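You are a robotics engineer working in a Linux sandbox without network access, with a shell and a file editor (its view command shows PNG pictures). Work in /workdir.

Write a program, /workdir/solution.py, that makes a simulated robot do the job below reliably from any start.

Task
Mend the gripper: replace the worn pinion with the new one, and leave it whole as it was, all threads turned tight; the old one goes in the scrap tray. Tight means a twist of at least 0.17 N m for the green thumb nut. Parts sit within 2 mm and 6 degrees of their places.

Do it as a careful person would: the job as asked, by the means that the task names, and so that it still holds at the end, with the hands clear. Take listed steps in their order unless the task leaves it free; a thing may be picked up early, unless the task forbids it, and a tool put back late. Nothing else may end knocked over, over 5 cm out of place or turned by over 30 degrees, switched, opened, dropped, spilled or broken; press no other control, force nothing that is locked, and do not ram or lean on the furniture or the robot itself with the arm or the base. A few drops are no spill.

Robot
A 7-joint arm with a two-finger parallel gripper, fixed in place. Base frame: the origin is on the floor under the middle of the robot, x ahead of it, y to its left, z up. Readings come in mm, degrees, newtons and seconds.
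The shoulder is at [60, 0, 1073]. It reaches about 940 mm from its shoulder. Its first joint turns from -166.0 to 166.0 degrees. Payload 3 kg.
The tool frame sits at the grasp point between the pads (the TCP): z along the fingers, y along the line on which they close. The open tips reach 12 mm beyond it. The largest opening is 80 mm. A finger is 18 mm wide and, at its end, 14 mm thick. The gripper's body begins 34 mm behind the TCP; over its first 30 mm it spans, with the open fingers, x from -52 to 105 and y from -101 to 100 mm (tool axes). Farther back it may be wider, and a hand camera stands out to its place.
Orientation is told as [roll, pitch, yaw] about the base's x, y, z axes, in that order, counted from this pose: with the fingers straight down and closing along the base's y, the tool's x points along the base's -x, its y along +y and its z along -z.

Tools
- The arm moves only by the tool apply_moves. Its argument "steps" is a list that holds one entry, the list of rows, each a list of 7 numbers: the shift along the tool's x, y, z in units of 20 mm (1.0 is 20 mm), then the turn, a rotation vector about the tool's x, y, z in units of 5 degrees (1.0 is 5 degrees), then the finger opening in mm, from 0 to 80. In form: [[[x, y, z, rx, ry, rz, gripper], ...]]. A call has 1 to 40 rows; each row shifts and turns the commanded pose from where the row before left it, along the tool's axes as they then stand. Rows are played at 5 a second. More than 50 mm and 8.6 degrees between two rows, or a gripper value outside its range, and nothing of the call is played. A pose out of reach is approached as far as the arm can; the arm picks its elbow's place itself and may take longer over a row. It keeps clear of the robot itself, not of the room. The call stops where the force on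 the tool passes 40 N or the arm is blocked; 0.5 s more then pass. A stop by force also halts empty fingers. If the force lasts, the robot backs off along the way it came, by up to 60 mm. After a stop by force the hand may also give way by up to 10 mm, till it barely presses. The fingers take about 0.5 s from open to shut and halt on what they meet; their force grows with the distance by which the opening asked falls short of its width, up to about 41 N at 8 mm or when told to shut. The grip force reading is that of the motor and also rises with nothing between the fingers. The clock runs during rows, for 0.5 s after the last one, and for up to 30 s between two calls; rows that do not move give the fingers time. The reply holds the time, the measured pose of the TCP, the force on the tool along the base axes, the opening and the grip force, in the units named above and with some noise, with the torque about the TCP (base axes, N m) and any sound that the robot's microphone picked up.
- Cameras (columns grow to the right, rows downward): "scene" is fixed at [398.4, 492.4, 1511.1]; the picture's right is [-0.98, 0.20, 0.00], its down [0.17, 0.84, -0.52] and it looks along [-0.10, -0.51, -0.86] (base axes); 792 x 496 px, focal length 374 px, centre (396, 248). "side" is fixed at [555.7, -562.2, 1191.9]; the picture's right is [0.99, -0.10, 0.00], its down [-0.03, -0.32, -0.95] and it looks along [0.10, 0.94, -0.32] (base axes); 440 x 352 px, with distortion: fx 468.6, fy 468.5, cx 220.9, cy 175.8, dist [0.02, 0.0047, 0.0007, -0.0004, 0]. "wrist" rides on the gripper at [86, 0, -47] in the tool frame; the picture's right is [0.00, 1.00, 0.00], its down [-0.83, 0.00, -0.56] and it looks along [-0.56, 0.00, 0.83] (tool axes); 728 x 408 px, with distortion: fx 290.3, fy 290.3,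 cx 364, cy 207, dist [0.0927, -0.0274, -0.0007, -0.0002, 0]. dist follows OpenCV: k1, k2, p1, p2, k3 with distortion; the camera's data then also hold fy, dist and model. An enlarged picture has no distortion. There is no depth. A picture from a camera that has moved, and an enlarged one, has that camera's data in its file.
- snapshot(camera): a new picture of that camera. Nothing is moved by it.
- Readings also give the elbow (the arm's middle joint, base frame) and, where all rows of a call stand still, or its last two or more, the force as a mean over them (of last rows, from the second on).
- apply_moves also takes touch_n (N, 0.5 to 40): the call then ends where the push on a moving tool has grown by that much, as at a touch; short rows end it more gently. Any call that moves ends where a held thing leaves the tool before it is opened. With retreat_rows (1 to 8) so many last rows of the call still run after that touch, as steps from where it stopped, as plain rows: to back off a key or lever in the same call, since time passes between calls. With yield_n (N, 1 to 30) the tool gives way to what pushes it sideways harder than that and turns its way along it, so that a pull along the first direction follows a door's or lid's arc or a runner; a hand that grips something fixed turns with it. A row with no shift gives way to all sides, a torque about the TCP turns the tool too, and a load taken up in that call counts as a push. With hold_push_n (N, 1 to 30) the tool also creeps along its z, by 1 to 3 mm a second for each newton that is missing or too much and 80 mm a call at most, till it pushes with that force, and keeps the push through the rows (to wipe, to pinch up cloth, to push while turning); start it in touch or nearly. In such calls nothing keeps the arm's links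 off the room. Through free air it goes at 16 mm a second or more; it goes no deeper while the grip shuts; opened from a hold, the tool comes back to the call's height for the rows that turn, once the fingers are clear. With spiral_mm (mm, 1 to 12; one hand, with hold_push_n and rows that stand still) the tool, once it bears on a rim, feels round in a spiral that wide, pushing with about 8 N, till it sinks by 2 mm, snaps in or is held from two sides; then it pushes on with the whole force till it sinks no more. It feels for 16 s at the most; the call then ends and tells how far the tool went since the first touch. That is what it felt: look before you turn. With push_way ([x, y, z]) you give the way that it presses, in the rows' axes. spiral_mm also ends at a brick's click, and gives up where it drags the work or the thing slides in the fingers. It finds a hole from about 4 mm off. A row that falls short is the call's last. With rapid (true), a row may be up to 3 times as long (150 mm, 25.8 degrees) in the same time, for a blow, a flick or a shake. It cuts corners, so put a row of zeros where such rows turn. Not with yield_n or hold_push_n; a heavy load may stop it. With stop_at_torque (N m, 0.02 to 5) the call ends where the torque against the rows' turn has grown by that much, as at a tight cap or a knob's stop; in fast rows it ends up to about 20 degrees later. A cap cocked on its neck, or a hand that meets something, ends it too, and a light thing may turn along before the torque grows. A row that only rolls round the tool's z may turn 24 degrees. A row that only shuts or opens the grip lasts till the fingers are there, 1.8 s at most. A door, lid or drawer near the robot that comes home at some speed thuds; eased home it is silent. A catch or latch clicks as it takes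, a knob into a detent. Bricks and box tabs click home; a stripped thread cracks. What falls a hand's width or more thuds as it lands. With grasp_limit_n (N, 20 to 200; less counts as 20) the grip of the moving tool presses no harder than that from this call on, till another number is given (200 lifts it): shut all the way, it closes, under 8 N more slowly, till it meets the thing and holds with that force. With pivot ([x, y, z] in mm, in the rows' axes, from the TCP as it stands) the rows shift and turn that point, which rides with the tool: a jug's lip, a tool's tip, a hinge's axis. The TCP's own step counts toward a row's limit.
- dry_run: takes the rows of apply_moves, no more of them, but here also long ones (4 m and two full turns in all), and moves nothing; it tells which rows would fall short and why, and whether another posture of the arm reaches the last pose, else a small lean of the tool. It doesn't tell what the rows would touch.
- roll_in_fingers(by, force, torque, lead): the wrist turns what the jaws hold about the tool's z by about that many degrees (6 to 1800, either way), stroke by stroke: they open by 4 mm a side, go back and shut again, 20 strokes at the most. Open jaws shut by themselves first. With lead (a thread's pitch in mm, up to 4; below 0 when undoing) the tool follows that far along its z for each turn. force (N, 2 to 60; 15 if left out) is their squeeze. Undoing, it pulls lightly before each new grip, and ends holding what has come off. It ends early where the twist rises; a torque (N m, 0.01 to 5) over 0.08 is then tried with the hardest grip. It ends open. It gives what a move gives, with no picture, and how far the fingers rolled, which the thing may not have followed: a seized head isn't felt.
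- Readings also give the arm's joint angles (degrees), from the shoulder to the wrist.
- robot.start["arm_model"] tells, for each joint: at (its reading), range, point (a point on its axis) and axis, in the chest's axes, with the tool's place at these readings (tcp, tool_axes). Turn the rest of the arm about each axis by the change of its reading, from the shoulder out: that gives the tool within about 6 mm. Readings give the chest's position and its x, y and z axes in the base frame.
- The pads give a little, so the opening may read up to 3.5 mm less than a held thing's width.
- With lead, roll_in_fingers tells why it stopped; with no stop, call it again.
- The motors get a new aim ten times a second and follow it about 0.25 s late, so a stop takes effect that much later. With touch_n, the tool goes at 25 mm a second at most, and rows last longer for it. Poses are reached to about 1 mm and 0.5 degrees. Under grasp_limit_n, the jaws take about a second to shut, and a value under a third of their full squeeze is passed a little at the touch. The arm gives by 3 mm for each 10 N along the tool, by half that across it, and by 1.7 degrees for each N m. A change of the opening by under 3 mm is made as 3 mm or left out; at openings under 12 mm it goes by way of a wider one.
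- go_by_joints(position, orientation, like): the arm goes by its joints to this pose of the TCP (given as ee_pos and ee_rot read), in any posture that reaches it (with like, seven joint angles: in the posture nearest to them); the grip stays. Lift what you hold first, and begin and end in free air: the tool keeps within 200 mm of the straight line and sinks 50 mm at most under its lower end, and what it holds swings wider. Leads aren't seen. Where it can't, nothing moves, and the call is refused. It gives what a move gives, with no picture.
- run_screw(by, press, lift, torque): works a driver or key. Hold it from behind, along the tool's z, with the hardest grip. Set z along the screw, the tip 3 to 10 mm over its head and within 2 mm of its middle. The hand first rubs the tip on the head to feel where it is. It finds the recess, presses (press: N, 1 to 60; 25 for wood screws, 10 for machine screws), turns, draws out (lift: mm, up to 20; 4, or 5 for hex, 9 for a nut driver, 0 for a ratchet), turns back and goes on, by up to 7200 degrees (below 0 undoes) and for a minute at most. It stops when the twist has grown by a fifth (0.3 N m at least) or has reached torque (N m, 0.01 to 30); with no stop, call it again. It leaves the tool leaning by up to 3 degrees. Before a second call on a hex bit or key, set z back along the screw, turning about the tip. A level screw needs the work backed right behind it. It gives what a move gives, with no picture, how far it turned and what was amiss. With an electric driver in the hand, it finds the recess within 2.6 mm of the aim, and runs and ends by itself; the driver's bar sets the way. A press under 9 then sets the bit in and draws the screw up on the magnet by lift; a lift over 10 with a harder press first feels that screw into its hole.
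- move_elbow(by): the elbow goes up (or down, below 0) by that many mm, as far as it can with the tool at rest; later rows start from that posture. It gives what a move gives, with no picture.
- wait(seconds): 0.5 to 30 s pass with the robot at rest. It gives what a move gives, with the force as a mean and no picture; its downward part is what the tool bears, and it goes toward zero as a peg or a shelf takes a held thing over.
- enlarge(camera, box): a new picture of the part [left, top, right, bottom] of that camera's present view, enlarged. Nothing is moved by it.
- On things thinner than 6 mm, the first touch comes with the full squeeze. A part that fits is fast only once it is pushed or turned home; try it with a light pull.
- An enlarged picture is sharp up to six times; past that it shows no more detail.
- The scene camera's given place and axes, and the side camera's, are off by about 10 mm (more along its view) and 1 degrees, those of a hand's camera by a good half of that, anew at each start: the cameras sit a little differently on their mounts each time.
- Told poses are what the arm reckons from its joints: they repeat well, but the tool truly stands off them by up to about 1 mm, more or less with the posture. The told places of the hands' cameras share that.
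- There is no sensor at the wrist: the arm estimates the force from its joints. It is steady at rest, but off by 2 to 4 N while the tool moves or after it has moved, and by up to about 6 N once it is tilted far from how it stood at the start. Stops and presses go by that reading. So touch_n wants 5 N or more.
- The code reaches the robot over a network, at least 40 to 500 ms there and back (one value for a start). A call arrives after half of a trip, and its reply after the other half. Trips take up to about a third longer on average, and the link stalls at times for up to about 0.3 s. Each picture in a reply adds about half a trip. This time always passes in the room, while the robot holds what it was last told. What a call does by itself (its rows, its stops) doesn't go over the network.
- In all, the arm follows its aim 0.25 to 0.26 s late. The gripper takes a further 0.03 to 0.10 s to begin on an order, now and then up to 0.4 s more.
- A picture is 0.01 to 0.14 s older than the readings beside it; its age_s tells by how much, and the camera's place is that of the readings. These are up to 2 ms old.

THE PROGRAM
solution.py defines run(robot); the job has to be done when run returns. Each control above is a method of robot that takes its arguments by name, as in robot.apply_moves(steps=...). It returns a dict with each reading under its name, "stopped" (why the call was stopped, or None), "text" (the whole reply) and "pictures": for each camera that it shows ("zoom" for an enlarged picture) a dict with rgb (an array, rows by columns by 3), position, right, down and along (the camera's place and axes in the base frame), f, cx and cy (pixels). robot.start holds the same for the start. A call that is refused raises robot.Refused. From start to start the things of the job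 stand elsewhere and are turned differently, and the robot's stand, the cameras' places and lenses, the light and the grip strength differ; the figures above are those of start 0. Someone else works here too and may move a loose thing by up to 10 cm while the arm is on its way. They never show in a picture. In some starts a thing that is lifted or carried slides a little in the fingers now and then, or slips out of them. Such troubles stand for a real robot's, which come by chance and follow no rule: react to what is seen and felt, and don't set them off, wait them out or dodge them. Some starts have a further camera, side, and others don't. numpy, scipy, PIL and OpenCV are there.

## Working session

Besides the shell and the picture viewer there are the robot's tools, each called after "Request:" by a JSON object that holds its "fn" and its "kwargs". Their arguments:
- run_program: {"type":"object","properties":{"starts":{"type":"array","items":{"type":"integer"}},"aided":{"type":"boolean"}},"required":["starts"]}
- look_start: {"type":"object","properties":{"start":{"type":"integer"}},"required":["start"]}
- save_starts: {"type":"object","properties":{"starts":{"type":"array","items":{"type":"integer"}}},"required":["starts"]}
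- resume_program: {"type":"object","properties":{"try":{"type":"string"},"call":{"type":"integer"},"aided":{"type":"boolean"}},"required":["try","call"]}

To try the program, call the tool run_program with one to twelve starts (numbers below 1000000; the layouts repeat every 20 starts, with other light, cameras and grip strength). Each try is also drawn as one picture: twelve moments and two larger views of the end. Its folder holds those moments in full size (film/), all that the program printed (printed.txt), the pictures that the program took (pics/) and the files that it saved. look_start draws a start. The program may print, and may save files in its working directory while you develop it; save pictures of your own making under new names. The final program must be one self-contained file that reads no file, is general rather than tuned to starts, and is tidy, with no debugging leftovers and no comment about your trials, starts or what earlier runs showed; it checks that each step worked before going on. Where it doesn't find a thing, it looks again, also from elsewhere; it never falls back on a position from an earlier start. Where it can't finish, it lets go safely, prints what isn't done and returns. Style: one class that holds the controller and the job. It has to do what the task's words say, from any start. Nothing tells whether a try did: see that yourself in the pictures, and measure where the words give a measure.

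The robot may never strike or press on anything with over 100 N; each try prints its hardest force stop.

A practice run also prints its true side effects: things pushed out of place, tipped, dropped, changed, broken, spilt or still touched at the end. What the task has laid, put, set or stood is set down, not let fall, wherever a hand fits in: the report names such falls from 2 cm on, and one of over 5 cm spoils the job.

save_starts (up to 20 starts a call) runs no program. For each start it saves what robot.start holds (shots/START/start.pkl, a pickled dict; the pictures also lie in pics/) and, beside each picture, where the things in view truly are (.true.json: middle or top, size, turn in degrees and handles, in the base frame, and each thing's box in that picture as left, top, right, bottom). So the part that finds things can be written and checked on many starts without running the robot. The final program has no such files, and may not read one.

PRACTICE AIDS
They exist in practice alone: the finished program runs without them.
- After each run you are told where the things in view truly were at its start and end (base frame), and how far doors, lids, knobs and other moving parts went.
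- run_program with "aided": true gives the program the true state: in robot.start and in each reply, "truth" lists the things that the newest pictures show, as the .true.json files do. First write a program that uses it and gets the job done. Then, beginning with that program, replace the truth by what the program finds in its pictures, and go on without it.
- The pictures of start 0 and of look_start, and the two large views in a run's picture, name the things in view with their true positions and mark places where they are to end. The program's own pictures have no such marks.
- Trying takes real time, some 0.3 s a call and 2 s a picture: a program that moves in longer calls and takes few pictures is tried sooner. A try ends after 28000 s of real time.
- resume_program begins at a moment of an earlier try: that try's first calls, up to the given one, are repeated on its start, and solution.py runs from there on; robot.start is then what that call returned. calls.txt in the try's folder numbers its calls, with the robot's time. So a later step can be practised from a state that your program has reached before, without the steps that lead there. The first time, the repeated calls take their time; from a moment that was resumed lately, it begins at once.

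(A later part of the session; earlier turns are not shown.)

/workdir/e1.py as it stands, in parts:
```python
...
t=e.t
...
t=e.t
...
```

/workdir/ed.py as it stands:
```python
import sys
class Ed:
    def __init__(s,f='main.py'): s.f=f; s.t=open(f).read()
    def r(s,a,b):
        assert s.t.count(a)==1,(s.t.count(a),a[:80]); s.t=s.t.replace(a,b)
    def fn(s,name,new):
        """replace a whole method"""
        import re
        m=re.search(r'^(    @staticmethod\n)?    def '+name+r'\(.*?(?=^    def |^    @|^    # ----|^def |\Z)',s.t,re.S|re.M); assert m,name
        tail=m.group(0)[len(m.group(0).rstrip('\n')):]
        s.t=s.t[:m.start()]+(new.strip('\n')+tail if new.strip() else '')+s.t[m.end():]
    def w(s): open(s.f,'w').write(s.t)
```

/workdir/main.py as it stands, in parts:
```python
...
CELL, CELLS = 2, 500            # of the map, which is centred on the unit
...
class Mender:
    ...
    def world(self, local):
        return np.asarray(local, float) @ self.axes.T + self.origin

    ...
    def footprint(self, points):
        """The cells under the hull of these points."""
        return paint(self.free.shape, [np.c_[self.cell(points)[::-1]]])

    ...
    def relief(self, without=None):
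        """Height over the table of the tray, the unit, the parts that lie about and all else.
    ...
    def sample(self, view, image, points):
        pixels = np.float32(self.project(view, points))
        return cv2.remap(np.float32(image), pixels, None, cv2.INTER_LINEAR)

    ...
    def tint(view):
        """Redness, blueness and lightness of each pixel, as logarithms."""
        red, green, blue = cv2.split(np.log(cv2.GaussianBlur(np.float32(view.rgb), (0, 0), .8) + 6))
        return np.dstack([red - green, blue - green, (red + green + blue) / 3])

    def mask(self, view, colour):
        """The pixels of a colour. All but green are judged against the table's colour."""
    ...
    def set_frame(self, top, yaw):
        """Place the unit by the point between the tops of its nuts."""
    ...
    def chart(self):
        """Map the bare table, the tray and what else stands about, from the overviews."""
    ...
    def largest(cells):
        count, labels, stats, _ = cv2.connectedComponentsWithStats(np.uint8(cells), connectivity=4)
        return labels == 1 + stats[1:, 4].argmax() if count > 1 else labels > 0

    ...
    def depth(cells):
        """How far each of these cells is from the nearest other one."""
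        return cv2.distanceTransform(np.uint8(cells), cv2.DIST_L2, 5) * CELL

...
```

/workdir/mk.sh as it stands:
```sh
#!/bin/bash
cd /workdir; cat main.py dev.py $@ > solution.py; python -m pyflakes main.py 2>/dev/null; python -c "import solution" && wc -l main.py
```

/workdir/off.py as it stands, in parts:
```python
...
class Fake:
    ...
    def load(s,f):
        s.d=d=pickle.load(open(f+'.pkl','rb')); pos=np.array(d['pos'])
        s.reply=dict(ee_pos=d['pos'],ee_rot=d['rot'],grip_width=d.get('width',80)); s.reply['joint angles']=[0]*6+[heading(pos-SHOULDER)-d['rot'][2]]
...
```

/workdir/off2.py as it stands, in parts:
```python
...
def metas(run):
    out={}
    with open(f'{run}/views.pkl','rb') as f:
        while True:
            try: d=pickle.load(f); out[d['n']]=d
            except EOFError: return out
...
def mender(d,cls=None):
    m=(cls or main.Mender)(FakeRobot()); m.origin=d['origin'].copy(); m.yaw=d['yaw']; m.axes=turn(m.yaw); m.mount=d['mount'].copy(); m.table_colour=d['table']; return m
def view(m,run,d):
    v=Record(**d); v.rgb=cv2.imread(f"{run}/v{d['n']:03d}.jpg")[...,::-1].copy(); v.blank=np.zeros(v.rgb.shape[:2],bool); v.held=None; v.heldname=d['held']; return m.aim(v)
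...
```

```bash
cd /workdir && awk '/^#259 /{p=1} /== fit new/{p=0} p' runs/027_start72/log.txt | grep -v "^#[0-9]* [0-9]*s \(travel\|grip\)" | sed -E 's/ J\[[^]]*\]//; s/ Mz\S+//' | cut -c1-170 | head -60; grep -h "PUT worn" runs/*_start{12,32,52}/log.txt; ls runs/027_start72/map*; python - <<'E'
import cv2,numpy as np,glob
d='/workdir/runs/027_start72/'
ms=sorted(glob.glob(d+'map*'))
a=[cv2.resize(cv2.imread(m)[130:400,100:400],None,fx=1.5,fy=1.5,interpolation=cv2.INTER_NEAREST) for m in ms[:3]]
top=np.hstack(a); v=np.hstack([cv2.imread(d+f'v{n}.jpg') for n in (214,252)])
W=max(top.shape[1],v.shape[1]); pad=lambda x:np.pad(x,((0,0),(0,W-x.shape[1]),(0,0)))
cv2.imwrite('/workdir/o.png',np.vstack([pad(top),pad(v)]))
E
```

```text
#259 548s feel<raise_clear [-38.5 -21.8 210.4] [0.0 20.1 43.3] F[1.2 -0.2 -1.9] w15.7 g44 
== lay_aside 
   PUT worn pinion [44.0 251.8 26.5] [0.0 0.0 136.6] tilt 0
#263 556s feel<put_down [43.3 252.1 40.9] [0.1 0.1 136.7] F[-0.2 0.9 1.1] w15.4 g44 
#264 559s feel<put_down [44.4 252.2 27.9] [0.1 0.0 136.7] F[0.0 0.6 1.0] w15.4 g44 stopped in row 13: TOUCH
#267 563s feel<free_hand [44.3 252.0 57.6] [0.1 0.0 136.7] F[-0.1 -0.7 -1.4] w36.5 g0 
== remove worn pinion
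== scrap 
#271 look look_down<look_at_tray
   shows in tray 0.00
== locate worn pinion
#275 look look_down<inspect
   match inspect v275 at[44.44 252.34 22.00] d[0.07 -0.07 0.00] yaw 44.7 score 0.43 col 0.91 err[-0.6 -0.4 -0.3] tilt0 yawerr 0.6
== pick worn pinion
== locate worn pinion
#277 look look_down<inspect
   match inspect v277 at[44.44 252.28 22.00] d[0.00 -0.07 0.00] yaw 44.7 score 0.43 col 0.91 err[-0.6 -0.4 -0.3] tilt0 yawerr 0.6
   GRASP worn pinion [44.4 252.3 26.5] [0.0 0.0 137.3] grip -5,16 open 30 straight True cost -35 cpu 0.8
#281 590s feel<pick [44.8 252.5 34.2] [-0.1 0.2 137.4] F[-0.6 -0.6 1.2] w30.5 g0 
#282 591s feel<pick [44.6 252.7 25.9] [-0.1 0.2 137.4] F[-0.6 -0.2 1.5] w30.5 g0 
#283 look pick<scrap
   match pick v283 at[38.24 251.23 22.00] d[-6.21 -1.05 0.00] yaw 44.7 score 0.04 col 0.00 err[-69.1 57.8 -0.3] tilt0 yawerr 0.6
== locate worn pinion
#287 look look_down<inspect
   match inspect v287 at[52.31 247.35 22.00] d[7.86 -4.93 0.00] yaw 31.6 score 0.01 col 0.00 err[-55.0 53.9 -0.3] tilt0 yawerr -12.5
#290 look take_overviews<locate
#292 look take_overviews<locate
#294 look take_overviews<locate
== candidates worn pinion
   candidates -> ['102 190 11']
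== survey worn pinion
#296 look look_down<survey
#298 look look_down<survey
#300 look look_down<survey
#302 look look_down<survey
#304 look look_down<survey
   SHAPE worn pinion views [296, 298, 300, 302, 304] from[108.1 192.0 21.5] at[107.3 193.2 11.0] tilt 1 x[-0.52 0.85 -0.02] score 0.38 true worn pinion err[-0.0 -0.2 -0.3
#306 look look_down<inspect
   match inspect v306 at[107.41 192.95 22.00] d[0.30 -0.36 0.00] yaw 121.5 score 0.43 col 0.90 err[0.1 -0.5 -0.3] tilt0 yawerr 0.2
   survey -> True
   GRASP worn pinion [107.4 192.9 26.5] [0.0 0.0 112.0] grip -5,16 open 30 straight True cost -42 cpu 1.1
#308 653s feel<pick [107.6 192.2 34.6] [-0.1 0.0 112.2] F[0.4 -0.9 1.0] w30.0 g0 
#309 655s feel<pick [107.4 192.1 26.6] [-0.1 0.0 112.1] F[0.6 0.2 0.4] w30.0 g0 
#310 look pick<scrap
   match pick v310 at[106.92 192.59 22.00] d[-0.49 -0.35 0.00] yaw 121.5 score 0.32 col 0.63 err[-0.4 -0.8 -0.3] tilt0 yawerr 0.2
#314 look look_down<look_at_tray
   PUT worn pinion [-110.6 -20.3 30.6] [0.0 0.0 66.6] tilt 0
#317 667s feel<put_down [-110.1 -20.0 47.8] [0.0 0.2 66.9] F[1.0 -1.0 0.7] w15.9 g44 
#318 670s feel<put_down [-109.8 -20.7 30.4] [0.0 0.2 66.9] F[1.2 -1.4 1.1] w15.7 g44 stopped in row 15: TOUCH
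#322 look look_down<look_at_tray
   shows in tray 0.85
   PUT worn pinion [-110.1 -26.1 31.4] [0.0 0.0 76.7] tilt 0
   PUT worn pinion [-115.8 -20.0 29.9] [0.0 0.0 56.6] tilt 0
runs/027_start72/map032.png
runs/027_start72/map132.png
runs/027_start72/map294.png
```

View /workdir/o.png

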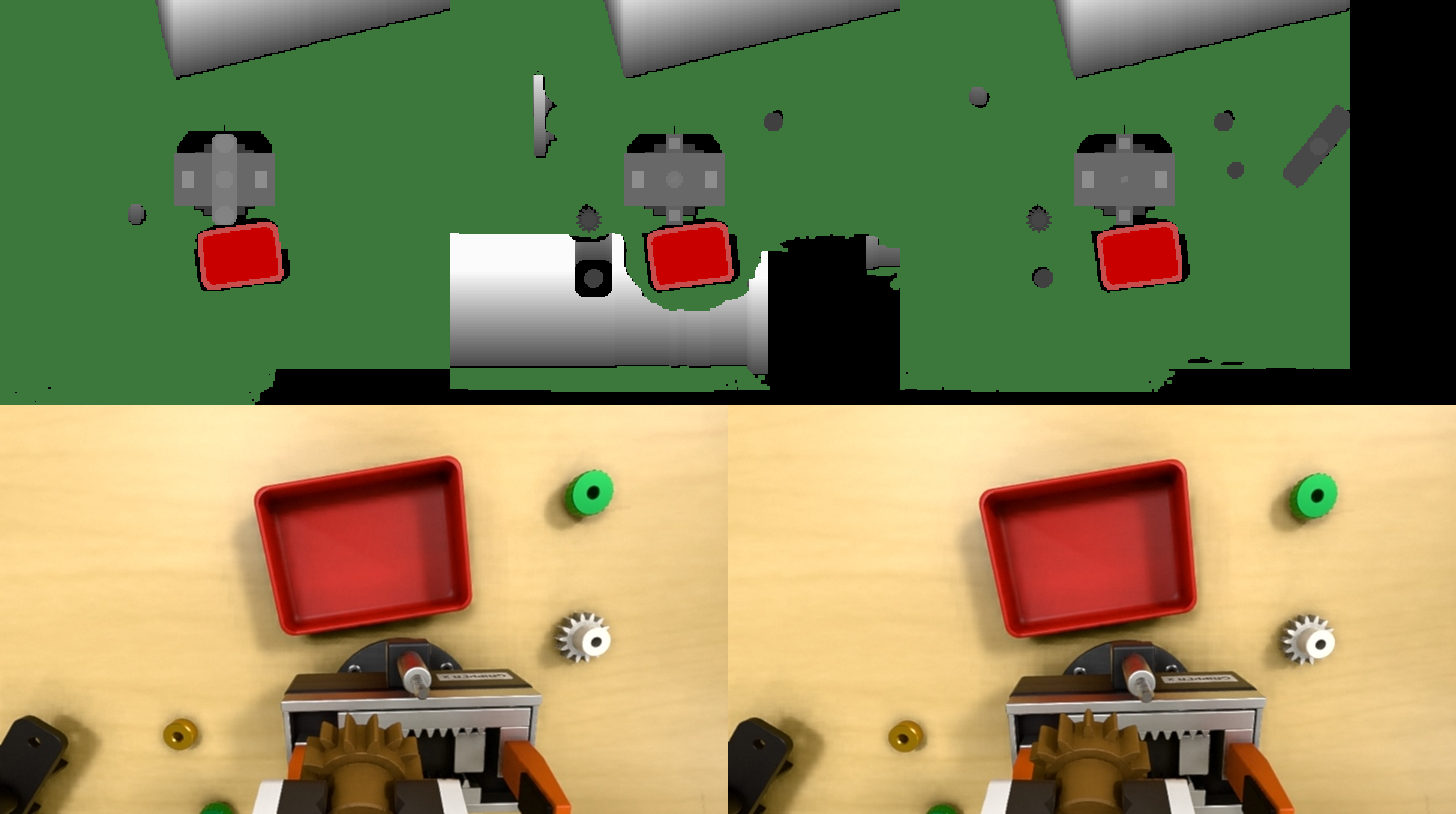

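```bash
cd /workdir && cat off2.py | head -40; cat > t22.py <<'E'
from off2 import *
run=sys.argv[1]; ns=[int(x) for x in sys.argv[2:]]; M=metas(run); m=mender(M[max(M)]); rows=[]
for n in ns:
    v=view(m,run,M[n]); k=m.mask(v,'table'); im=v.rgb[...,::-1].copy(); im2=im.copy(); im2[~k]=im2[~k]*.4+np.array([150,0,150])
    rows.append(np.vstack([im,im2])); t=m.tint(v)-m.table_colour
    print(n,np.percentile(t[60:300,100:600].reshape(-1,3),[10,50,90],axis=0).round(2).T.tolist())
print(m.table_colour)
cv2.imwrite('o.png',cv2.resize(np.hstack(rows),None,fx=.66,fy=.66,interpolation=cv2.INTER_AREA))
E
python t22.py runs/027_start72 128 130 132
```

```text
import pickle,numpy as np,cv2,glob,importlib,sys
import main
from main import *
def metas(run):
    out={}
    with open(f'{run}/views.pkl','rb') as f:
        while True:
            try: d=pickle.load(f); out[d['n']]=d
            except EOFError: return out
class FakeRobot:
    def __init__(s):
        s.start=pickle.load(open('shots/0/start.pkl','rb'))
def mender(d,cls=None):
    m=(cls or main.Mender)(FakeRobot()); m.origin=d['origin'].copy(); m.yaw=d['yaw']; m.axes=turn(m.yaw); m.mount=d['mount'].copy(); m.table_colour=d['table']; return m
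def view(m,run,d):
    v=Record(**d); v.rgb=cv2.imread(f"{run}/v{d['n']:03d}.jpg")[...,::-1].copy(); v.blank=np.zeros(v.rgb.shape[:2],bool); v.held=None; v.heldname=d['held']; return m.aim(v)
def true_part(v,word,near=None):
    c=[t for t in v.truth if 'centre' in t and word in t['name']]
    return c[0] if near is None else min(c,key=lambda t:np.linalg.norm(t['centre']-near))
def draw(m,v,pts,scale=2,gam=.5,col=(255,0,255),im=None):
    if im is None: im=cv2.resize((255*(v.rgb[...,::-1]/255.)**gam).astype(np.uint8),None,fx=scale,fy=scale,interpolation=cv2.INTER_CUBIC)
    for q in m.project(v,pts): cv2.circle(im,np.int32(((q+.5)*scale-.5)*4).tolist(),4,col,-1,cv2.LINE_AA,2)
    return im
128 [[-0.28, -0.03, 0.01], [-0.42, -0.01, 0.31], [-0.9, 0.08, 0.3]]
130 [[-0.15, -0.08, 0.03], [-0.09, -0.0, 0.11], [-0.8, 0.23, 0.3]]
132 [[-0.11, -0.03, 0.02], [-0.15, -0.0, 0.31], [-1.33, 0.1, 0.23]]
[ 0.15751898 -0.39343068  5.134087  ]
```

View /workdir/o.png

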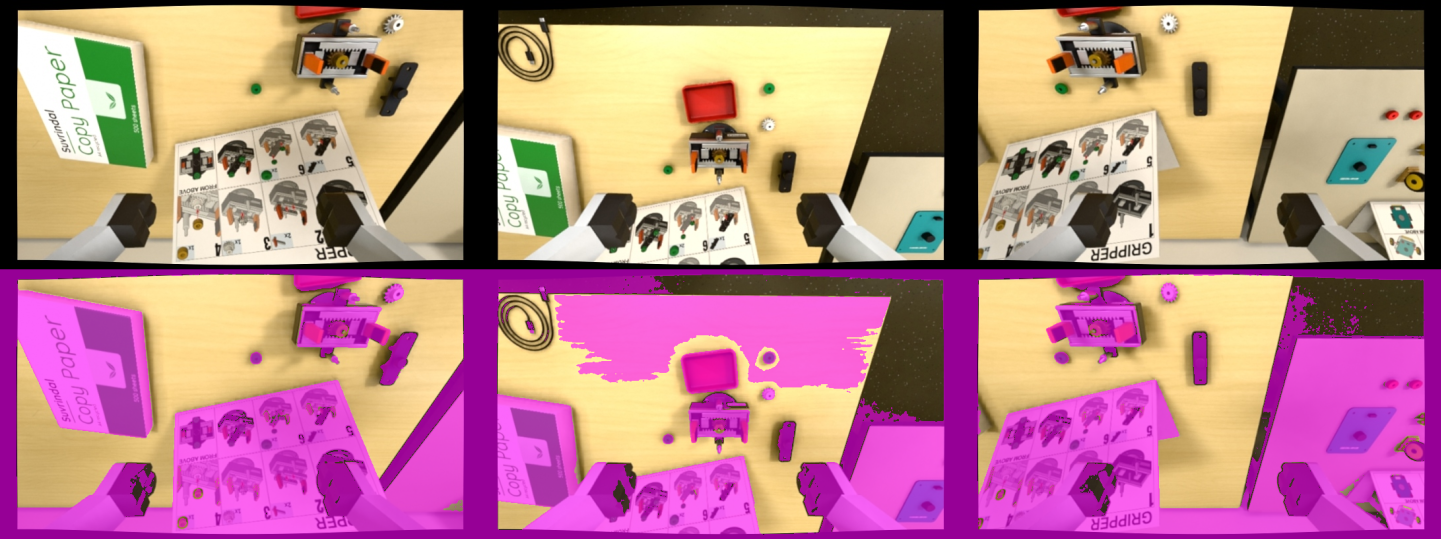

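```bash
cd /workdir && python - <<'E'
import cv2,numpy as np,glob
fs=[f for d in sorted(glob.glob('runs/02[37]_*')) for f in sorted(glob.glob(d+'/map*'))]
print(len(fs))
ims=[]
for f in fs[:40]:
    im=cv2.resize(cv2.imread(f),(200,200),interpolation=cv2.INTER_AREA); cv2.putText(im,f[7:8]+'_'+f.split('start')[1].replace('/map',' ')[:-4],(2,196),0,.45,(0,255,255),1); ims.append(np.pad(im,((1,1),(1,1),(0,0)),constant_values=90))
while len(ims)%8: ims.append(ims[0]*0)
cv2.imwrite('o.png',np.vstack([np.hstack(ims[k:k+8]) for k in range(0,len(ims),8)]))
E
```

```text
36
```

View /workdir/o.png

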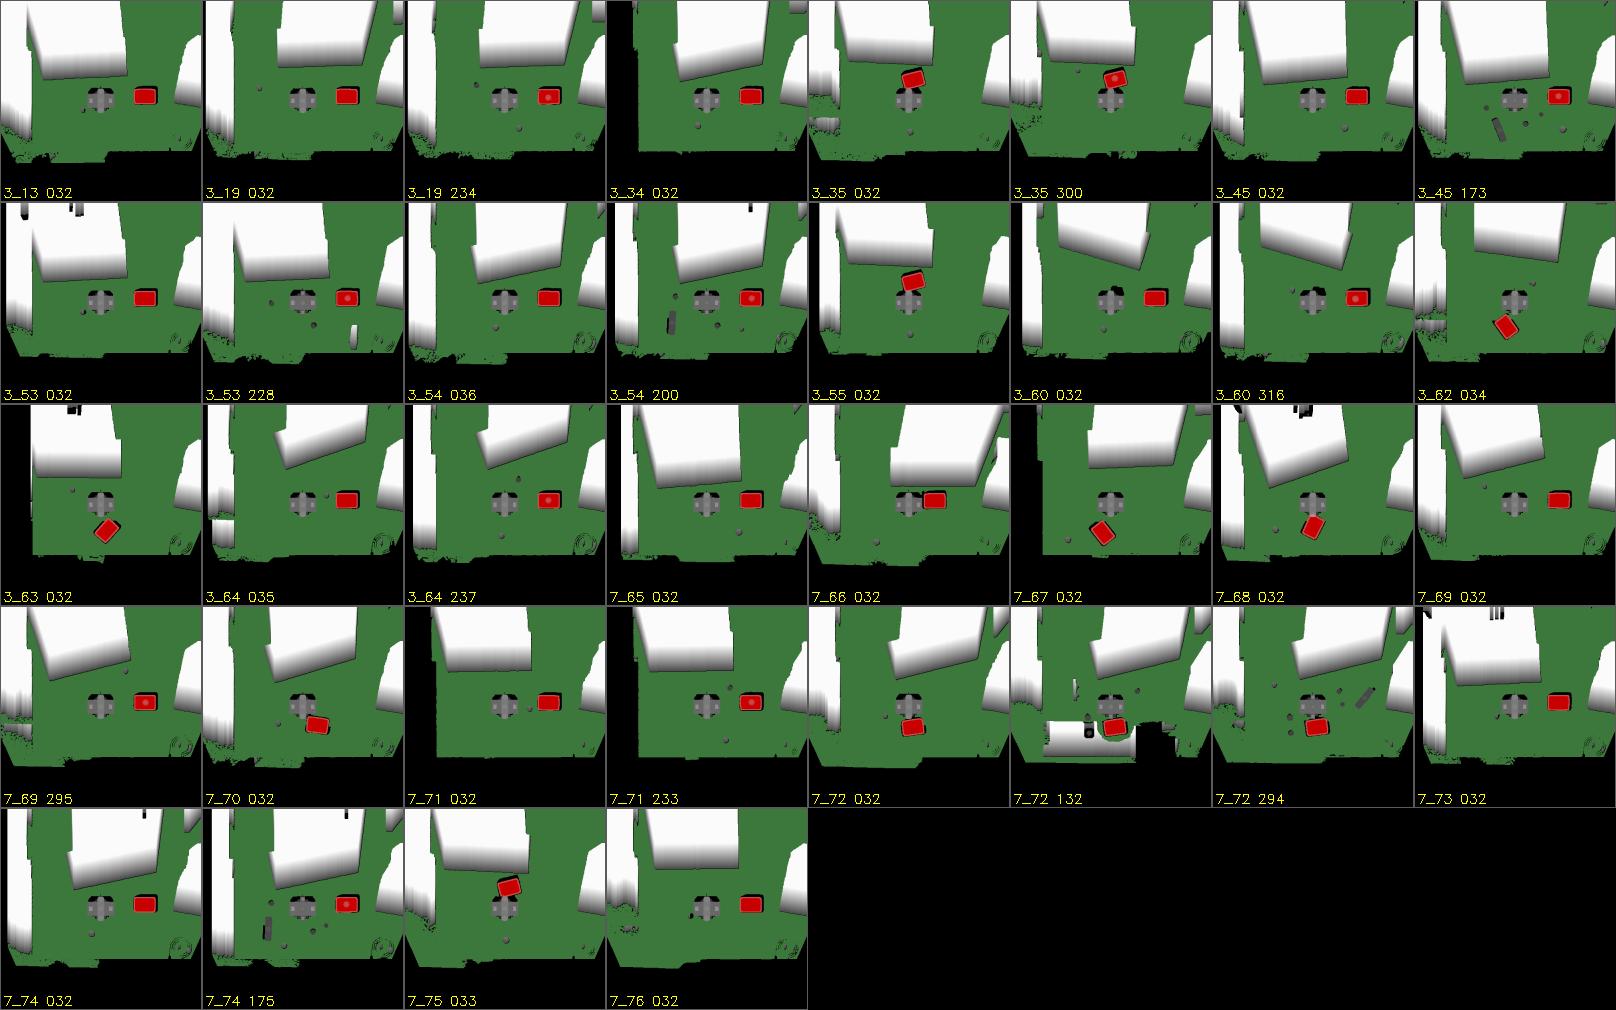

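```bash
cd /workdir && cat > e_t.py <<'E'
from ed import Ed
e=Ed()
e.r('''        shade = np.minimum(light, 0)
        return {'table': (abs(red + .03 * shade) < .1) & (blue < .13) & (blue > .55 * shade - .3) & (light > -1.4),
''','''        shade, glare = np.minimum(light, 0), view.rgb[..., 0] > 240
        return {'table': (((abs(red + .03 * shade) < .1) | glare & (red < 0))
                          & (blue < .13) & (blue > .55 * shade - .3) & (light > -1.4)),
''')
e.r('''        free, seen = np.zeros((2, CELLS, CELLS), bool)
        for view in views:
            unhidden = self.unhidden(view)
            free |= self.sample(view, unhidden & self.mask(view, 'table'), places) > .5
''','''        free, lit, seen = np.zeros((3, CELLS, CELLS), bool)
        for view in views:
            unhidden = self.unhidden(view)
            bare = unhidden & self.mask(view, 'table')
            free |= self.sample(view, bare, places) > .5
            lit |= self.sample(view, bare & (self.tint(view)[..., 2] > self.table_colour[2] - .7), places) > .5
''')
e.r('''        self.free = self.largest(cv2.morphologyEx(np.uint8(free), cv2.MORPH_OPEN, np.ones((3, 3))))
        self.table = self.depth(self.footprint(places[self.free])) > 12
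''','''        free, lit = (self.largest(cv2.morphologyEx(np.uint8(c), cv2.MORPH_OPEN, np.ones((3, 3)))) for c in (free, lit))
        top = self.footprint(places[lit])
        self.free, self.table = free & top, self.depth(top) > 12
''')
e.r("blocked = seen & ~self.free & ~beside_unit & np.logical_or.accumulate(self.free)","blocked = seen & ~free & ~beside_unit & np.logical_or.accumulate(free)")
e.w()
E
python e_t.py; cat t15.py | head -30; cat > t23.py <<'E'
from off2 import *
ims=[]
for run in sorted(glob.glob(sys.argv[1])):
    M=metas(run); last=M[max(M)]; ov=[n for n in sorted(M) if M[n]['tag'].startswith('take_overviews')]
    for k in range(0,len(ov)-2,3):
        m=mender(last); m.set_frame(m.world([0,0,109]),m.yaw); d=M[ov[k+2]]
        if k:
            for p,(name,mounted,place,axes) in zip(m.parts,d['parts']): p.mounted,p.place,p.axes=mounted,place,axes
        m.overviews=[view(m,run,M[n]) for n in ov[k:k+3]]; m.chart()
        clip=[(np.mean(v.rgb[60:300,100:600]>248,(0,1))*100).astype(int).tolist() for v in m.overviews]
        if max(c[1] for c in clip)>5: print(run,ov[k],clip)
        r=m.relief(); im=np.zeros((CELLS,CELLS,3),np.uint8); im[m.free]=(60,120,60); im[r>0]=(r[r>0]*.7+55).clip(0,255)[:,None]; im[m.tray,2]=200
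        im=cv2.resize(im[::-1,::-1],(200,200),interpolation=cv2.INTER_AREA); cv2.putText(im,run[7:8]+'_'+run.split('start')[1]+f' {ov[k+2]}',(2,196),0,.45,(0,255,255),1); ims.append(np.pad(im,((1,1),(1,1),(0,0)),constant_values=90))
while len(ims)%8: ims.append(ims[0]*0)
cv2.imwrite('o.png',np.vstack([np.hstack(ims[k:k+8]) for k in range(0,len(ims),8)]))
E
python t23.py 'runs/02[37]_*'
```

```text
from off2 import *
import re
def fix(v,lens):
    K=np.array([[v.focal,0,v.centre[0]],[0,v.focal,v.centre[1]],[0,0,1]])
    ok=cv2.undistort(np.full(v.rgb.shape[:2],255,np.uint8),K,np.array([.0927,-.0274,0,0,0]))==255
    ok&=cv2.erode(np.uint8(v.rgb.max(-1)>9)|np.uint8(cv2.erode(np.uint8(ok),np.ones((31,31)),borderValue=0)),np.ones((1,1)))>0
    v.blank=~ok; return v
def cases(pat,name):
    for run in sorted(glob.glob(pat)):
        try: txt=open(run+'/log.txt').read().split('\n')
        except FileNotFoundError: continue
        M=None; ov=[]; cnt=0
        for i,l in enumerate(txt):
            g=re.match(r'#(\d+) look take_overviews',l)
            if g:
                n=int(g[1]); ov=(ov if ov and n-ov[-1]<6 and len(ov)<3 else [])+[n]
            if l=='== candidates '+name and cnt<3:
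                cnt+=1; M=M or metas(run); d=M[ov[-1]] if M[ov[-1]]['table'] is not None else M[min(k for k in M if M[k]['table'] is not None)]
                m=mender(d); m.set_frame(m.world([0,0,109]),m.yaw)
                for p,(nm,mounted,place,axes) in zip(m.parts,M[ov[-1]]['parts']):
                    if M[ov[-1]]['table'] is not None: p.mounted,p.place,p.axes=mounted,place,axes
                m.overviews=[fix(view(m,run,M[n]),m.lens) for n in ov]; m.pose=m.over([0,0,200])
                yield run,ov,m,[p for p in m.parts if p.name==name][0]
if __name__=='__main__':
    name=sys.argv[2]
    for run,ov,m,part in cases(sys.argv[1],name):
        m.chart(); C=m.candidates(part)
        T=[m.local(np.array(t['centre'])).round().tolist() for v in m.overviews[-1:] for t in v.truth or [] if name.split()[-1] in t['name'] and 'centre' in t]
        print(run[5:],ov,[m.local(c)[:2].round().astype(int).tolist() for c in C],'T',T)
runs/027_start72 7 [[20, 6, 3], [39, 0, 0], [0, 0, 0]]
runs/027_start72 128 [[21, 6, 3], [65, 18, 0], [22, 0, 0]]
```

View /workdir/o.png

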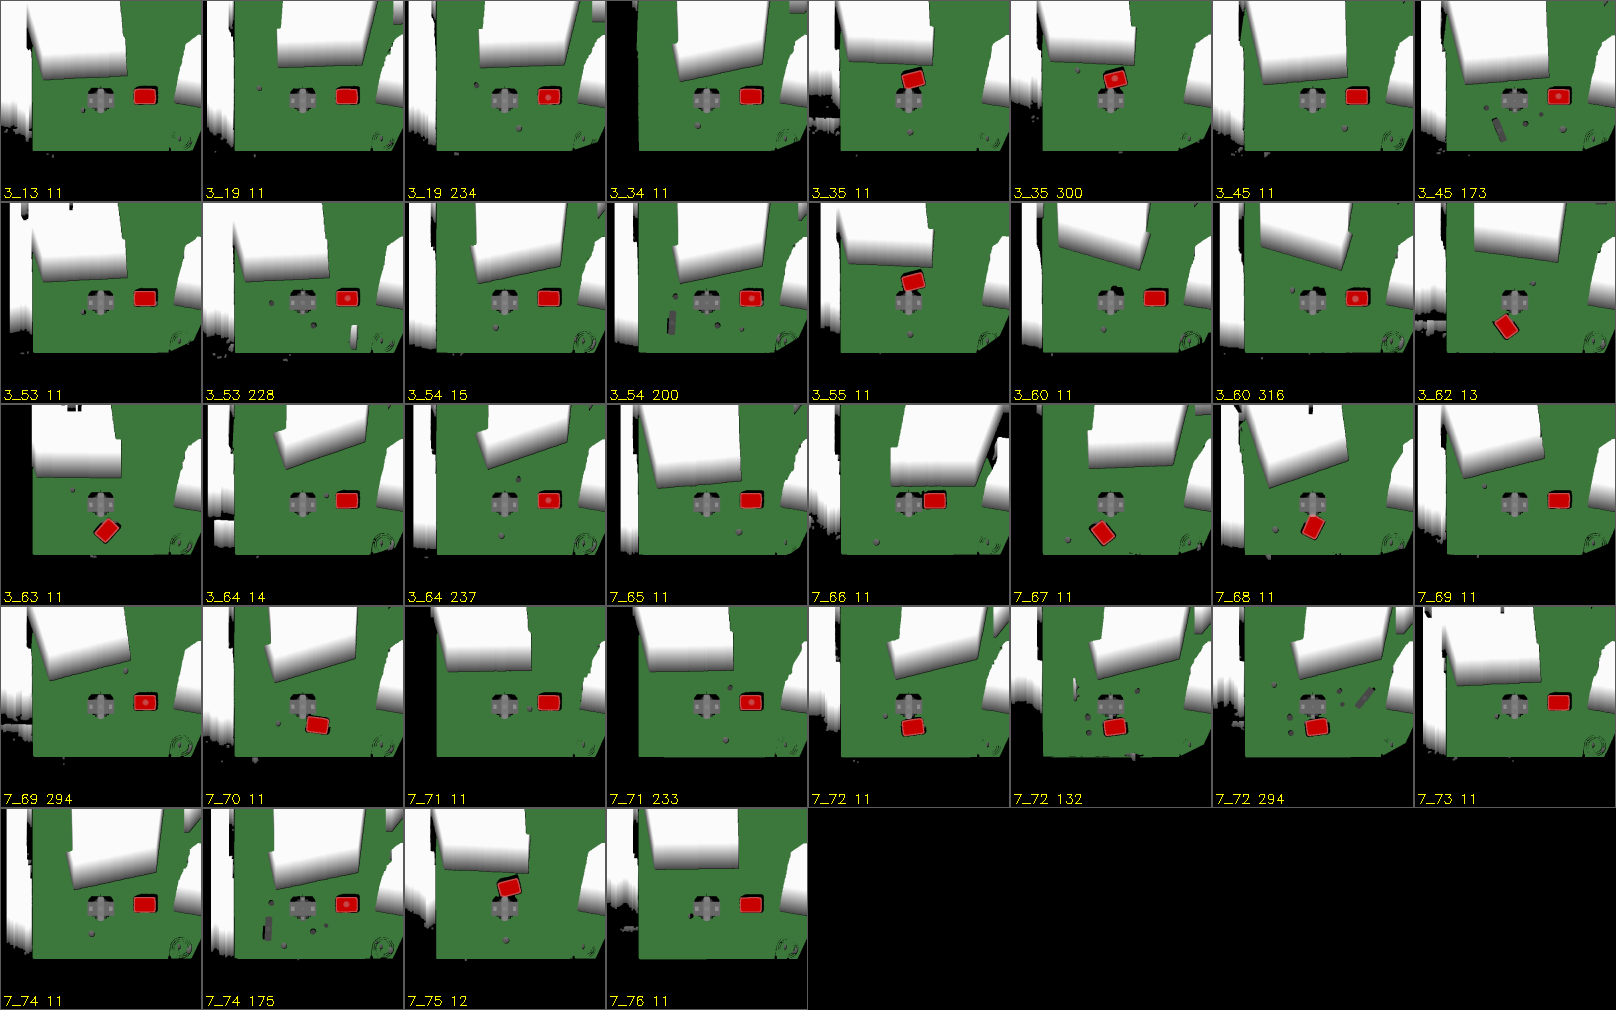

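Request:
{"fn": "save_starts", "kwargs": {"starts": [200,201,202,203,204,205,206,207,208,209,210,211,212,213,214,215,216,217,218,219]}}

```text
shots/200: start.pkl, pics/000_scene.true.json, pics/000_wrist.true.json, pics/000_side.true.json
shots/201: start.pkl, pics/000_scene.true.json, pics/000_wrist.true.json, pics/000_side.true.json
shots/202: start.pkl, pics/000_scene.true.json, pics/000_wrist.true.json, pics/000_side.true.json
shots/203: start.pkl, pics/000_scene.true.json, pics/000_wrist.true.json, pics/000_side.true.json
shots/204: start.pkl, pics/000_scene.true.json, pics/000_wrist.true.json, pics/000_side.true.json
shots/205: start.pkl, pics/000_scene.true.json, pics/000_wrist.true.json, pics/000_side.true.json
shots/206: start.pkl, pics/000_scene.true.json, pics/000_wrist.true.json, pics/000_side.true.json
shots/207: start.pkl, pics/000_scene.true.json, pics/000_wrist.true.json, pics/000_side.true.json
shots/208: start.pkl, pics/000_scene.true.json, pics/000_wrist.true.json, pics/000_side.true.json
shots/209: start.pkl, pics/000_scene.true.json, pics/000_wrist.true.json, pics/000_side.true.json
shots/210: start.pkl, pics/000_scene.true.json, pics/000_wrist.true.json, pics/000_side.true.json
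shots/211: start.pkl, pics/000_scene.true.json, pics/000_wrist.true.json, pics/000_side.true.json
shots/212: start.pkl, pics/000_scene.true.json, pics/000_wrist.true.json, pics/000_side.true.json
shots/213: start.pkl, pics/000_scene.true.json, pics/000_wrist.true.json, pics/000_side.true.json
shots/214: start.pkl, pics/000_scene.true.json, pics/000_wrist.true.json, pics/000_side.true.json
shots/215: start.pkl, pics/000_scene.true.json, pics/000_wrist.true.json, pics/000_side.true.json
shots/216: start.pkl, pics/000_scene.true.json, pics/000_wrist.true.json, pics/000_side.true.json
shots/217: start.pkl, pics/000_scene.true.json, pics/000_wrist.true.json, pics/000_side.true.json
shots/218: start.pkl, pics/000_scene.true.json, pics/000_wrist.true.json, pics/000_side.true.json
shots/219: start.pkl, pics/000_scene.true.json, pics/000_wrist.true.json, pics/000_side.true.json
```

Request:
{"fn": "save_starts", "kwargs": {"starts": [220,221,222,223,224,225,226,227,228,229,230,231,232,233,234,235,236,237,238,239]}}

```text
shots/220: start.pkl, pics/000_scene.true.json, pics/000_wrist.true.json, pics/000_side.true.json
shots/221: start.pkl, pics/000_scene.true.json, pics/000_wrist.true.json, pics/000_side.true.json
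shots/222: start.pkl, pics/000_scene.true.json, pics/000_wrist.true.json, pics/000_side.true.json
shots/223: start.pkl, pics/000_scene.true.json, pics/000_wrist.true.json, pics/000_side.true.json
shots/224: start.pkl, pics/000_scene.true.json, pics/000_wrist.true.json, pics/000_side.true.json
shots/225: start.pkl, pics/000_scene.true.json, pics/000_wrist.true.json, pics/000_side.true.json
shots/226: start.pkl, pics/000_scene.true.json, pics/000_wrist.true.json, pics/000_side.true.json
shots/227: start.pkl, pics/000_scene.true.json, pics/000_wrist.true.json, pics/000_side.true.json
shots/228: start.pkl, pics/000_scene.true.json, pics/000_wrist.true.json, pics/000_side.true.json
shots/229: start.pkl, pics/000_scene.true.json, pics/000_wrist.true.json, pics/000_side.true.json
shots/230: start.pkl, pics/000_scene.true.json, pics/000_wrist.true.json, pics/000_side.true.json
shots/231: start.pkl, pics/000_scene.true.json, pics/000_wrist.true.json, pics/000_side.true.json
shots/232: start.pkl, pics/000_scene.true.json, pics/000_wrist.true.json, pics/000_side.true.json
shots/233: start.pkl, pics/000_scene.true.json, pics/000_wrist.true.json, pics/000_side.true.json
shots/234: start.pkl, pics/000_scene.true.json, pics/000_wrist.true.json, pics/000_side.true.json
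shots/235: start.pkl, pics/000_scene.true.json, pics/000_wrist.true.json, pics/000_side.true.json
shots/236: start.pkl, pics/000_scene.true.json, pics/000_wrist.true.json, pics/000_side.true.json
shots/237: start.pkl, pics/000_scene.true.json, pics/000_wrist.true.json, pics/000_side.true.json
shots/238: start.pkl, pics/000_scene.true.json, pics/000_wrist.true.json, pics/000_side.true.json
shots/239: start.pkl, pics/000_scene.true.json, pics/000_wrist.true.json, pics/000_side.true.json
```

Request:
{"fn": "save_starts", "kwargs": {"starts": [240,241,242,243,244,245,246,247,248,249,250,251,252,253,254,255,256,257,258,259]}}

```text
shots/240: start.pkl, pics/000_scene.true.json, pics/000_wrist.true.json, pics/000_side.true.json
shots/241: start.pkl, pics/000_scene.true.json, pics/000_wrist.true.json, pics/000_side.true.json
shots/242: start.pkl, pics/000_scene.true.json, pics/000_wrist.true.json, pics/000_side.true.json
shots/243: start.pkl, pics/000_scene.true.json, pics/000_wrist.true.json, pics/000_side.true.json
shots/244: start.pkl, pics/000_scene.true.json, pics/000_wrist.true.json, pics/000_side.true.json
shots/245: start.pkl, pics/000_scene.true.json, pics/000_wrist.true.json, pics/000_side.true.json
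shots/246: start.pkl, pics/000_scene.true.json, pics/000_wrist.true.json, pics/000_side.true.json
shots/247: start.pkl, pics/000_scene.true.json, pics/000_wrist.true.json, pics/000_side.true.json
shots/248: start.pkl, pics/000_scene.true.json, pics/000_wrist.true.json, pics/000_side.true.json
shots/249: start.pkl, pics/000_scene.true.json, pics/000_wrist.true.json, pics/000_side.true.json
shots/250: start.pkl, pics/000_scene.true.json, pics/000_wrist.true.json, pics/000_side.true.json
shots/251: start.pkl, pics/000_scene.true.json, pics/000_wrist.true.json, pics/000_side.true.json
shots/252: start.pkl, pics/000_scene.true.json, pics/000_wrist.true.json, pics/000_side.true.json
shots/253: start.pkl, pics/000_scene.true.json, pics/000_wrist.true.json, pics/000_side.true.json
shots/254: start.pkl, pics/000_scene.true.json, pics/000_wrist.true.json, pics/000_side.true.json
shots/255: start.pkl, pics/000_scene.true.json, pics/000_wrist.true.json, pics/000_side.true.json
shots/256: start.pkl, pics/000_scene.true.json, pics/000_wrist.true.json, pics/000_side.true.json
shots/257: start.pkl, pics/000_scene.true.json, pics/000_wrist.true.json, pics/000_side.true.json
shots/258: start.pkl, pics/000_scene.true.json, pics/000_wrist.true.json, pics/000_side.true.json
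shots/259: start.pkl, pics/000_scene.true.json, pics/000_wrist.true.json, pics/000_side.true.json
```

Request:
{"fn": "save_starts", "kwargs": {"starts": [260,261,262,263,264,265,266,267,268,269,270,271,272,273,274,275,276,277,278,279]}}

```text
shots/260: start.pkl, pics/000_scene.true.json, pics/000_wrist.true.json, pics/000_side.true.json
shots/261: start.pkl, pics/000_scene.true.json, pics/000_wrist.true.json, pics/000_side.true.json
shots/262: start.pkl, pics/000_scene.true.json, pics/000_wrist.true.json, pics/000_side.true.json
shots/263: start.pkl, pics/000_scene.true.json, pics/000_wrist.true.json, pics/000_side.true.json
shots/264: start.pkl, pics/000_scene.true.json, pics/000_wrist.true.json, pics/000_side.true.json
shots/265: start.pkl, pics/000_scene.true.json, pics/000_wrist.true.json, pics/000_side.true.json
shots/266: start.pkl, pics/000_scene.true.json, pics/000_wrist.true.json, pics/000_side.true.json
shots/267: start.pkl, pics/000_scene.true.json, pics/000_wrist.true.json, pics/000_side.true.json
shots/268: start.pkl, pics/000_scene.true.json, pics/000_wrist.true.json, pics/000_side.true.json
shots/269: start.pkl, pics/000_scene.true.json, pics/000_wrist.true.json, pics/000_side.true.json
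shots/270: start.pkl, pics/000_scene.true.json, pics/000_wrist.true.json, pics/000_side.true.json
shots/271: start.pkl, pics/000_scene.true.json, pics/000_wrist.true.json, pics/000_side.true.json
shots/272: start.pkl, pics/000_scene.true.json, pics/000_wrist.true.json, pics/000_side.true.json
shots/273: start.pkl, pics/000_scene.true.json, pics/000_wrist.true.json, pics/000_side.true.json
shots/274: start.pkl, pics/000_scene.true.json, pics/000_wrist.true.json, pics/000_side.true.json
shots/275: start.pkl, pics/000_scene.true.json, pics/000_wrist.true.json, pics/000_side.true.json
shots/276: start.pkl, pics/000_scene.true.json, pics/000_wrist.true.json, pics/000_side.true.json
shots/277: start.pkl, pics/000_scene.true.json, pics/000_wrist.true.json, pics/000_side.true.json
shots/278: start.pkl, pics/000_scene.true.json, pics/000_wrist.true.json, pics/000_side.true.json
shots/279: start.pkl, pics/000_scene.true.json, pics/000_wrist.true.json, pics/000_side.true.json
```

Request:
{"fn": "save_starts", "kwargs": {"starts": [72,280,281,282,283,284,285,286,287,288,289,290,291,292,293,294,295,296,297,298]}}

```text
shots/72: start.pkl, pics/000_scene.true.json, pics/000_wrist.true.json, pics/000_side.true.json
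shots/280: start.pkl, pics/000_scene.true.json, pics/000_wrist.true.json, pics/000_side.true.json
shots/281: start.pkl, pics/000_scene.true.json, pics/000_wrist.true.json, pics/000_side.true.json
shots/282: start.pkl, pics/000_scene.true.json, pics/000_wrist.true.json, pics/000_side.true.json
shots/283: start.pkl, pics/000_scene.true.json, pics/000_wrist.true.json, pics/000_side.true.json
shots/284: start.pkl, pics/000_scene.true.json, pics/000_wrist.true.json, pics/000_side.true.json
shots/285: start.pkl, pics/000_scene.true.json, pics/000_wrist.true.json, pics/000_side.true.json
shots/286: start.pkl, pics/000_scene.true.json, pics/000_wrist.true.json, pics/000_side.true.json
shots/287: start.pkl, pics/000_scene.true.json, pics/000_wrist.true.json, pics/000_side.true.json
shots/288: start.pkl, pics/000_scene.true.json, pics/000_wrist.true.json, pics/000_side.true.json
shots/289: start.pkl, pics/000_scene.true.json, pics/000_wrist.true.json, pics/000_side.true.json
shots/290: start.pkl, pics/000_scene.true.json, pics/000_wrist.true.json, pics/000_side.true.json
shots/291: start.pkl, pics/000_scene.true.json, pics/000_wrist.true.json, pics/000_side.true.json
shots/292: start.pkl, pics/000_scene.true.json, pics/000_wrist.true.json, pics/000_side.true.json
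shots/293: start.pkl, pics/000_scene.true.json, pics/000_wrist.true.json, pics/000_side.true.json
shots/294: start.pkl, pics/000_scene.true.json, pics/000_wrist.true.json, pics/000_side.true.json
shots/295: start.pkl, pics/000_scene.true.json, pics/000_wrist.true.json, pics/000_side.true.json
shots/296: start.pkl, pics/000_scene.true.json, pics/000_wrist.true.json, pics/000_side.true.json
shots/297: start.pkl, pics/000_scene.true.json, pics/000_wrist.true.json, pics/000_side.true.json
shots/298: start.pkl, pics/000_scene.true.json, pics/000_wrist.true.json, pics/000_side.true.json
```

```bash
cd /workdir && cat > t24.py <<'E'
import pickle,numpy as np,cv2,glob
R=[]
for f in glob.glob('shots/*/start.pkl'):
    n=int(f.split('/')[1]); rgb=pickle.load(open(f,'rb'))['pictures']['wrist']['rgb']; x=np.float32(rgb)
    L=np.log(cv2.GaussianBlur(x,(0,0),1.5)+6); t=(L[...,0]-L[...,1]>.03)&(L[...,0]-L[...,1]<.35)&(L[...,1]-L[...,2]>.2)&(L[...,1]-L[...,2]<.7)&(x[...,1]>90)
    t=cv2.erode(np.uint8(t),np.ones((9,9)))>0
    c=np.median(x[t],0); g=x[...,1]; noise=np.std((g-cv2.GaussianBlur(g,(0,0),1.5))[t])
    lap=abs(cv2.Laplacian(cv2.GaussianBlur(g,(0,0),.5),cv2.CV_32F)); gr=np.hypot(cv2.Sobel(g,5,1,0),cv2.Sobel(g,5,0,1))/8
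    R.append((n,x.mean(),np.log(c[0]/c[1]),np.log(c[2]/c[1]),noise,np.percentile(gr,99.7)/x.mean(),c[0]))
R=np.array(R)
for k,name in enumerate(['mean','r/g','b/g','noise','sharp','tableR'],1):
    o=np.argsort(R[:,k]); print(name,'low',[(int(R[i,0]),round(R[i,k],2)) for i in o[:4]],'med',round(np.median(R[:,k]),2),'high',[(int(R[i,0]),round(R[i,k],2)) for i in o[-4:]],'72:',R[R[:,0]==72,k].round(2))
E
python t24.py | sed 's/np.float64//g'
```

```text
mean low [(277, (52.29)), (1, (56.39)), (280, (57.31)), (250, (57.97))] med 84.1 high [(288, (124.5)), (283, (127.06)), (261, (129.47)), (295, (132.84))] 72: [111.17]
r/g low [(292, (0.07)), (10, (0.11)), (225, (0.12)), (19, (0.12))] med 0.17 high [(282, (0.24)), (3, (0.25)), (203, (0.25)), (4, (0.32))] 72: [0.16]
b/g low [(269, (-0.64)), (4, (-0.61)), (243, (-0.61)), (3, (-0.61))] med -0.46 high [(8, (-0.36)), (273, (-0.35)), (288, (-0.34)), (10, (-0.33))] 72: [-0.44]
noise low [(250, (0.77)), (16, (0.83)), (1, (0.89)), (274, (0.89))] med 1.28 high [(18, (2.36)), (246, (2.4)), (232, (2.45)), (3, (2.98))] 72: [1.16]
sharp low [(242, (0.36)), (15, (0.4)), (296, (0.42)), (211, (0.44))] med 0.65 high [(259, (0.93)), (293, (0.93)), (280, (0.97)), (292, (0.97))] 72: [0.56]
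tableR low [(226, (127.0)), (210, (138.0)), (211, (144.0)), (277, (145.0))] med 182.0 high [(209, (235.0)), (14, (236.0)), (297, (238.0)), (283, (245.0))] 72: [235.]
```

```bash
cd /workdir && cat > e_t.py <<'E'
from ed import Ed
e=Ed()
e.r('''        shade, glare = np.minimum(light, 0), view.rgb[..., 0] > 240
        return {'table': (((abs(red + .03 * shade) < .1) | glare & (red < 0))
                          & (blue < .13) & (blue > .55 * shade - .3) & (light > -1.4)),
''','''        red[(view.rgb[..., 0] > 240) & (red < 0)] = 0       # glare cuts off red first, then green
        blue[view.rgb[..., 1] > 245] -= .1
        shade = np.minimum(light, 0)
        return {'table': (abs(red + .03 * shade) < .1) & (blue < .13) & (blue > .55 * shade - .3) & (light > -1.4),
''')
e.w()
E
python e_t.py; python t23.py 'runs/027_start72'; cp main.py old/main_v6.py; ./mk.sh
```

```text
runs/027_start72 7 [[20, 6, 3], [39, 0, 0], [0, 0, 0]]
runs/027_start72 128 [[21, 6, 3], [65, 18, 0], [22, 0, 0]]
1291 main.py
```

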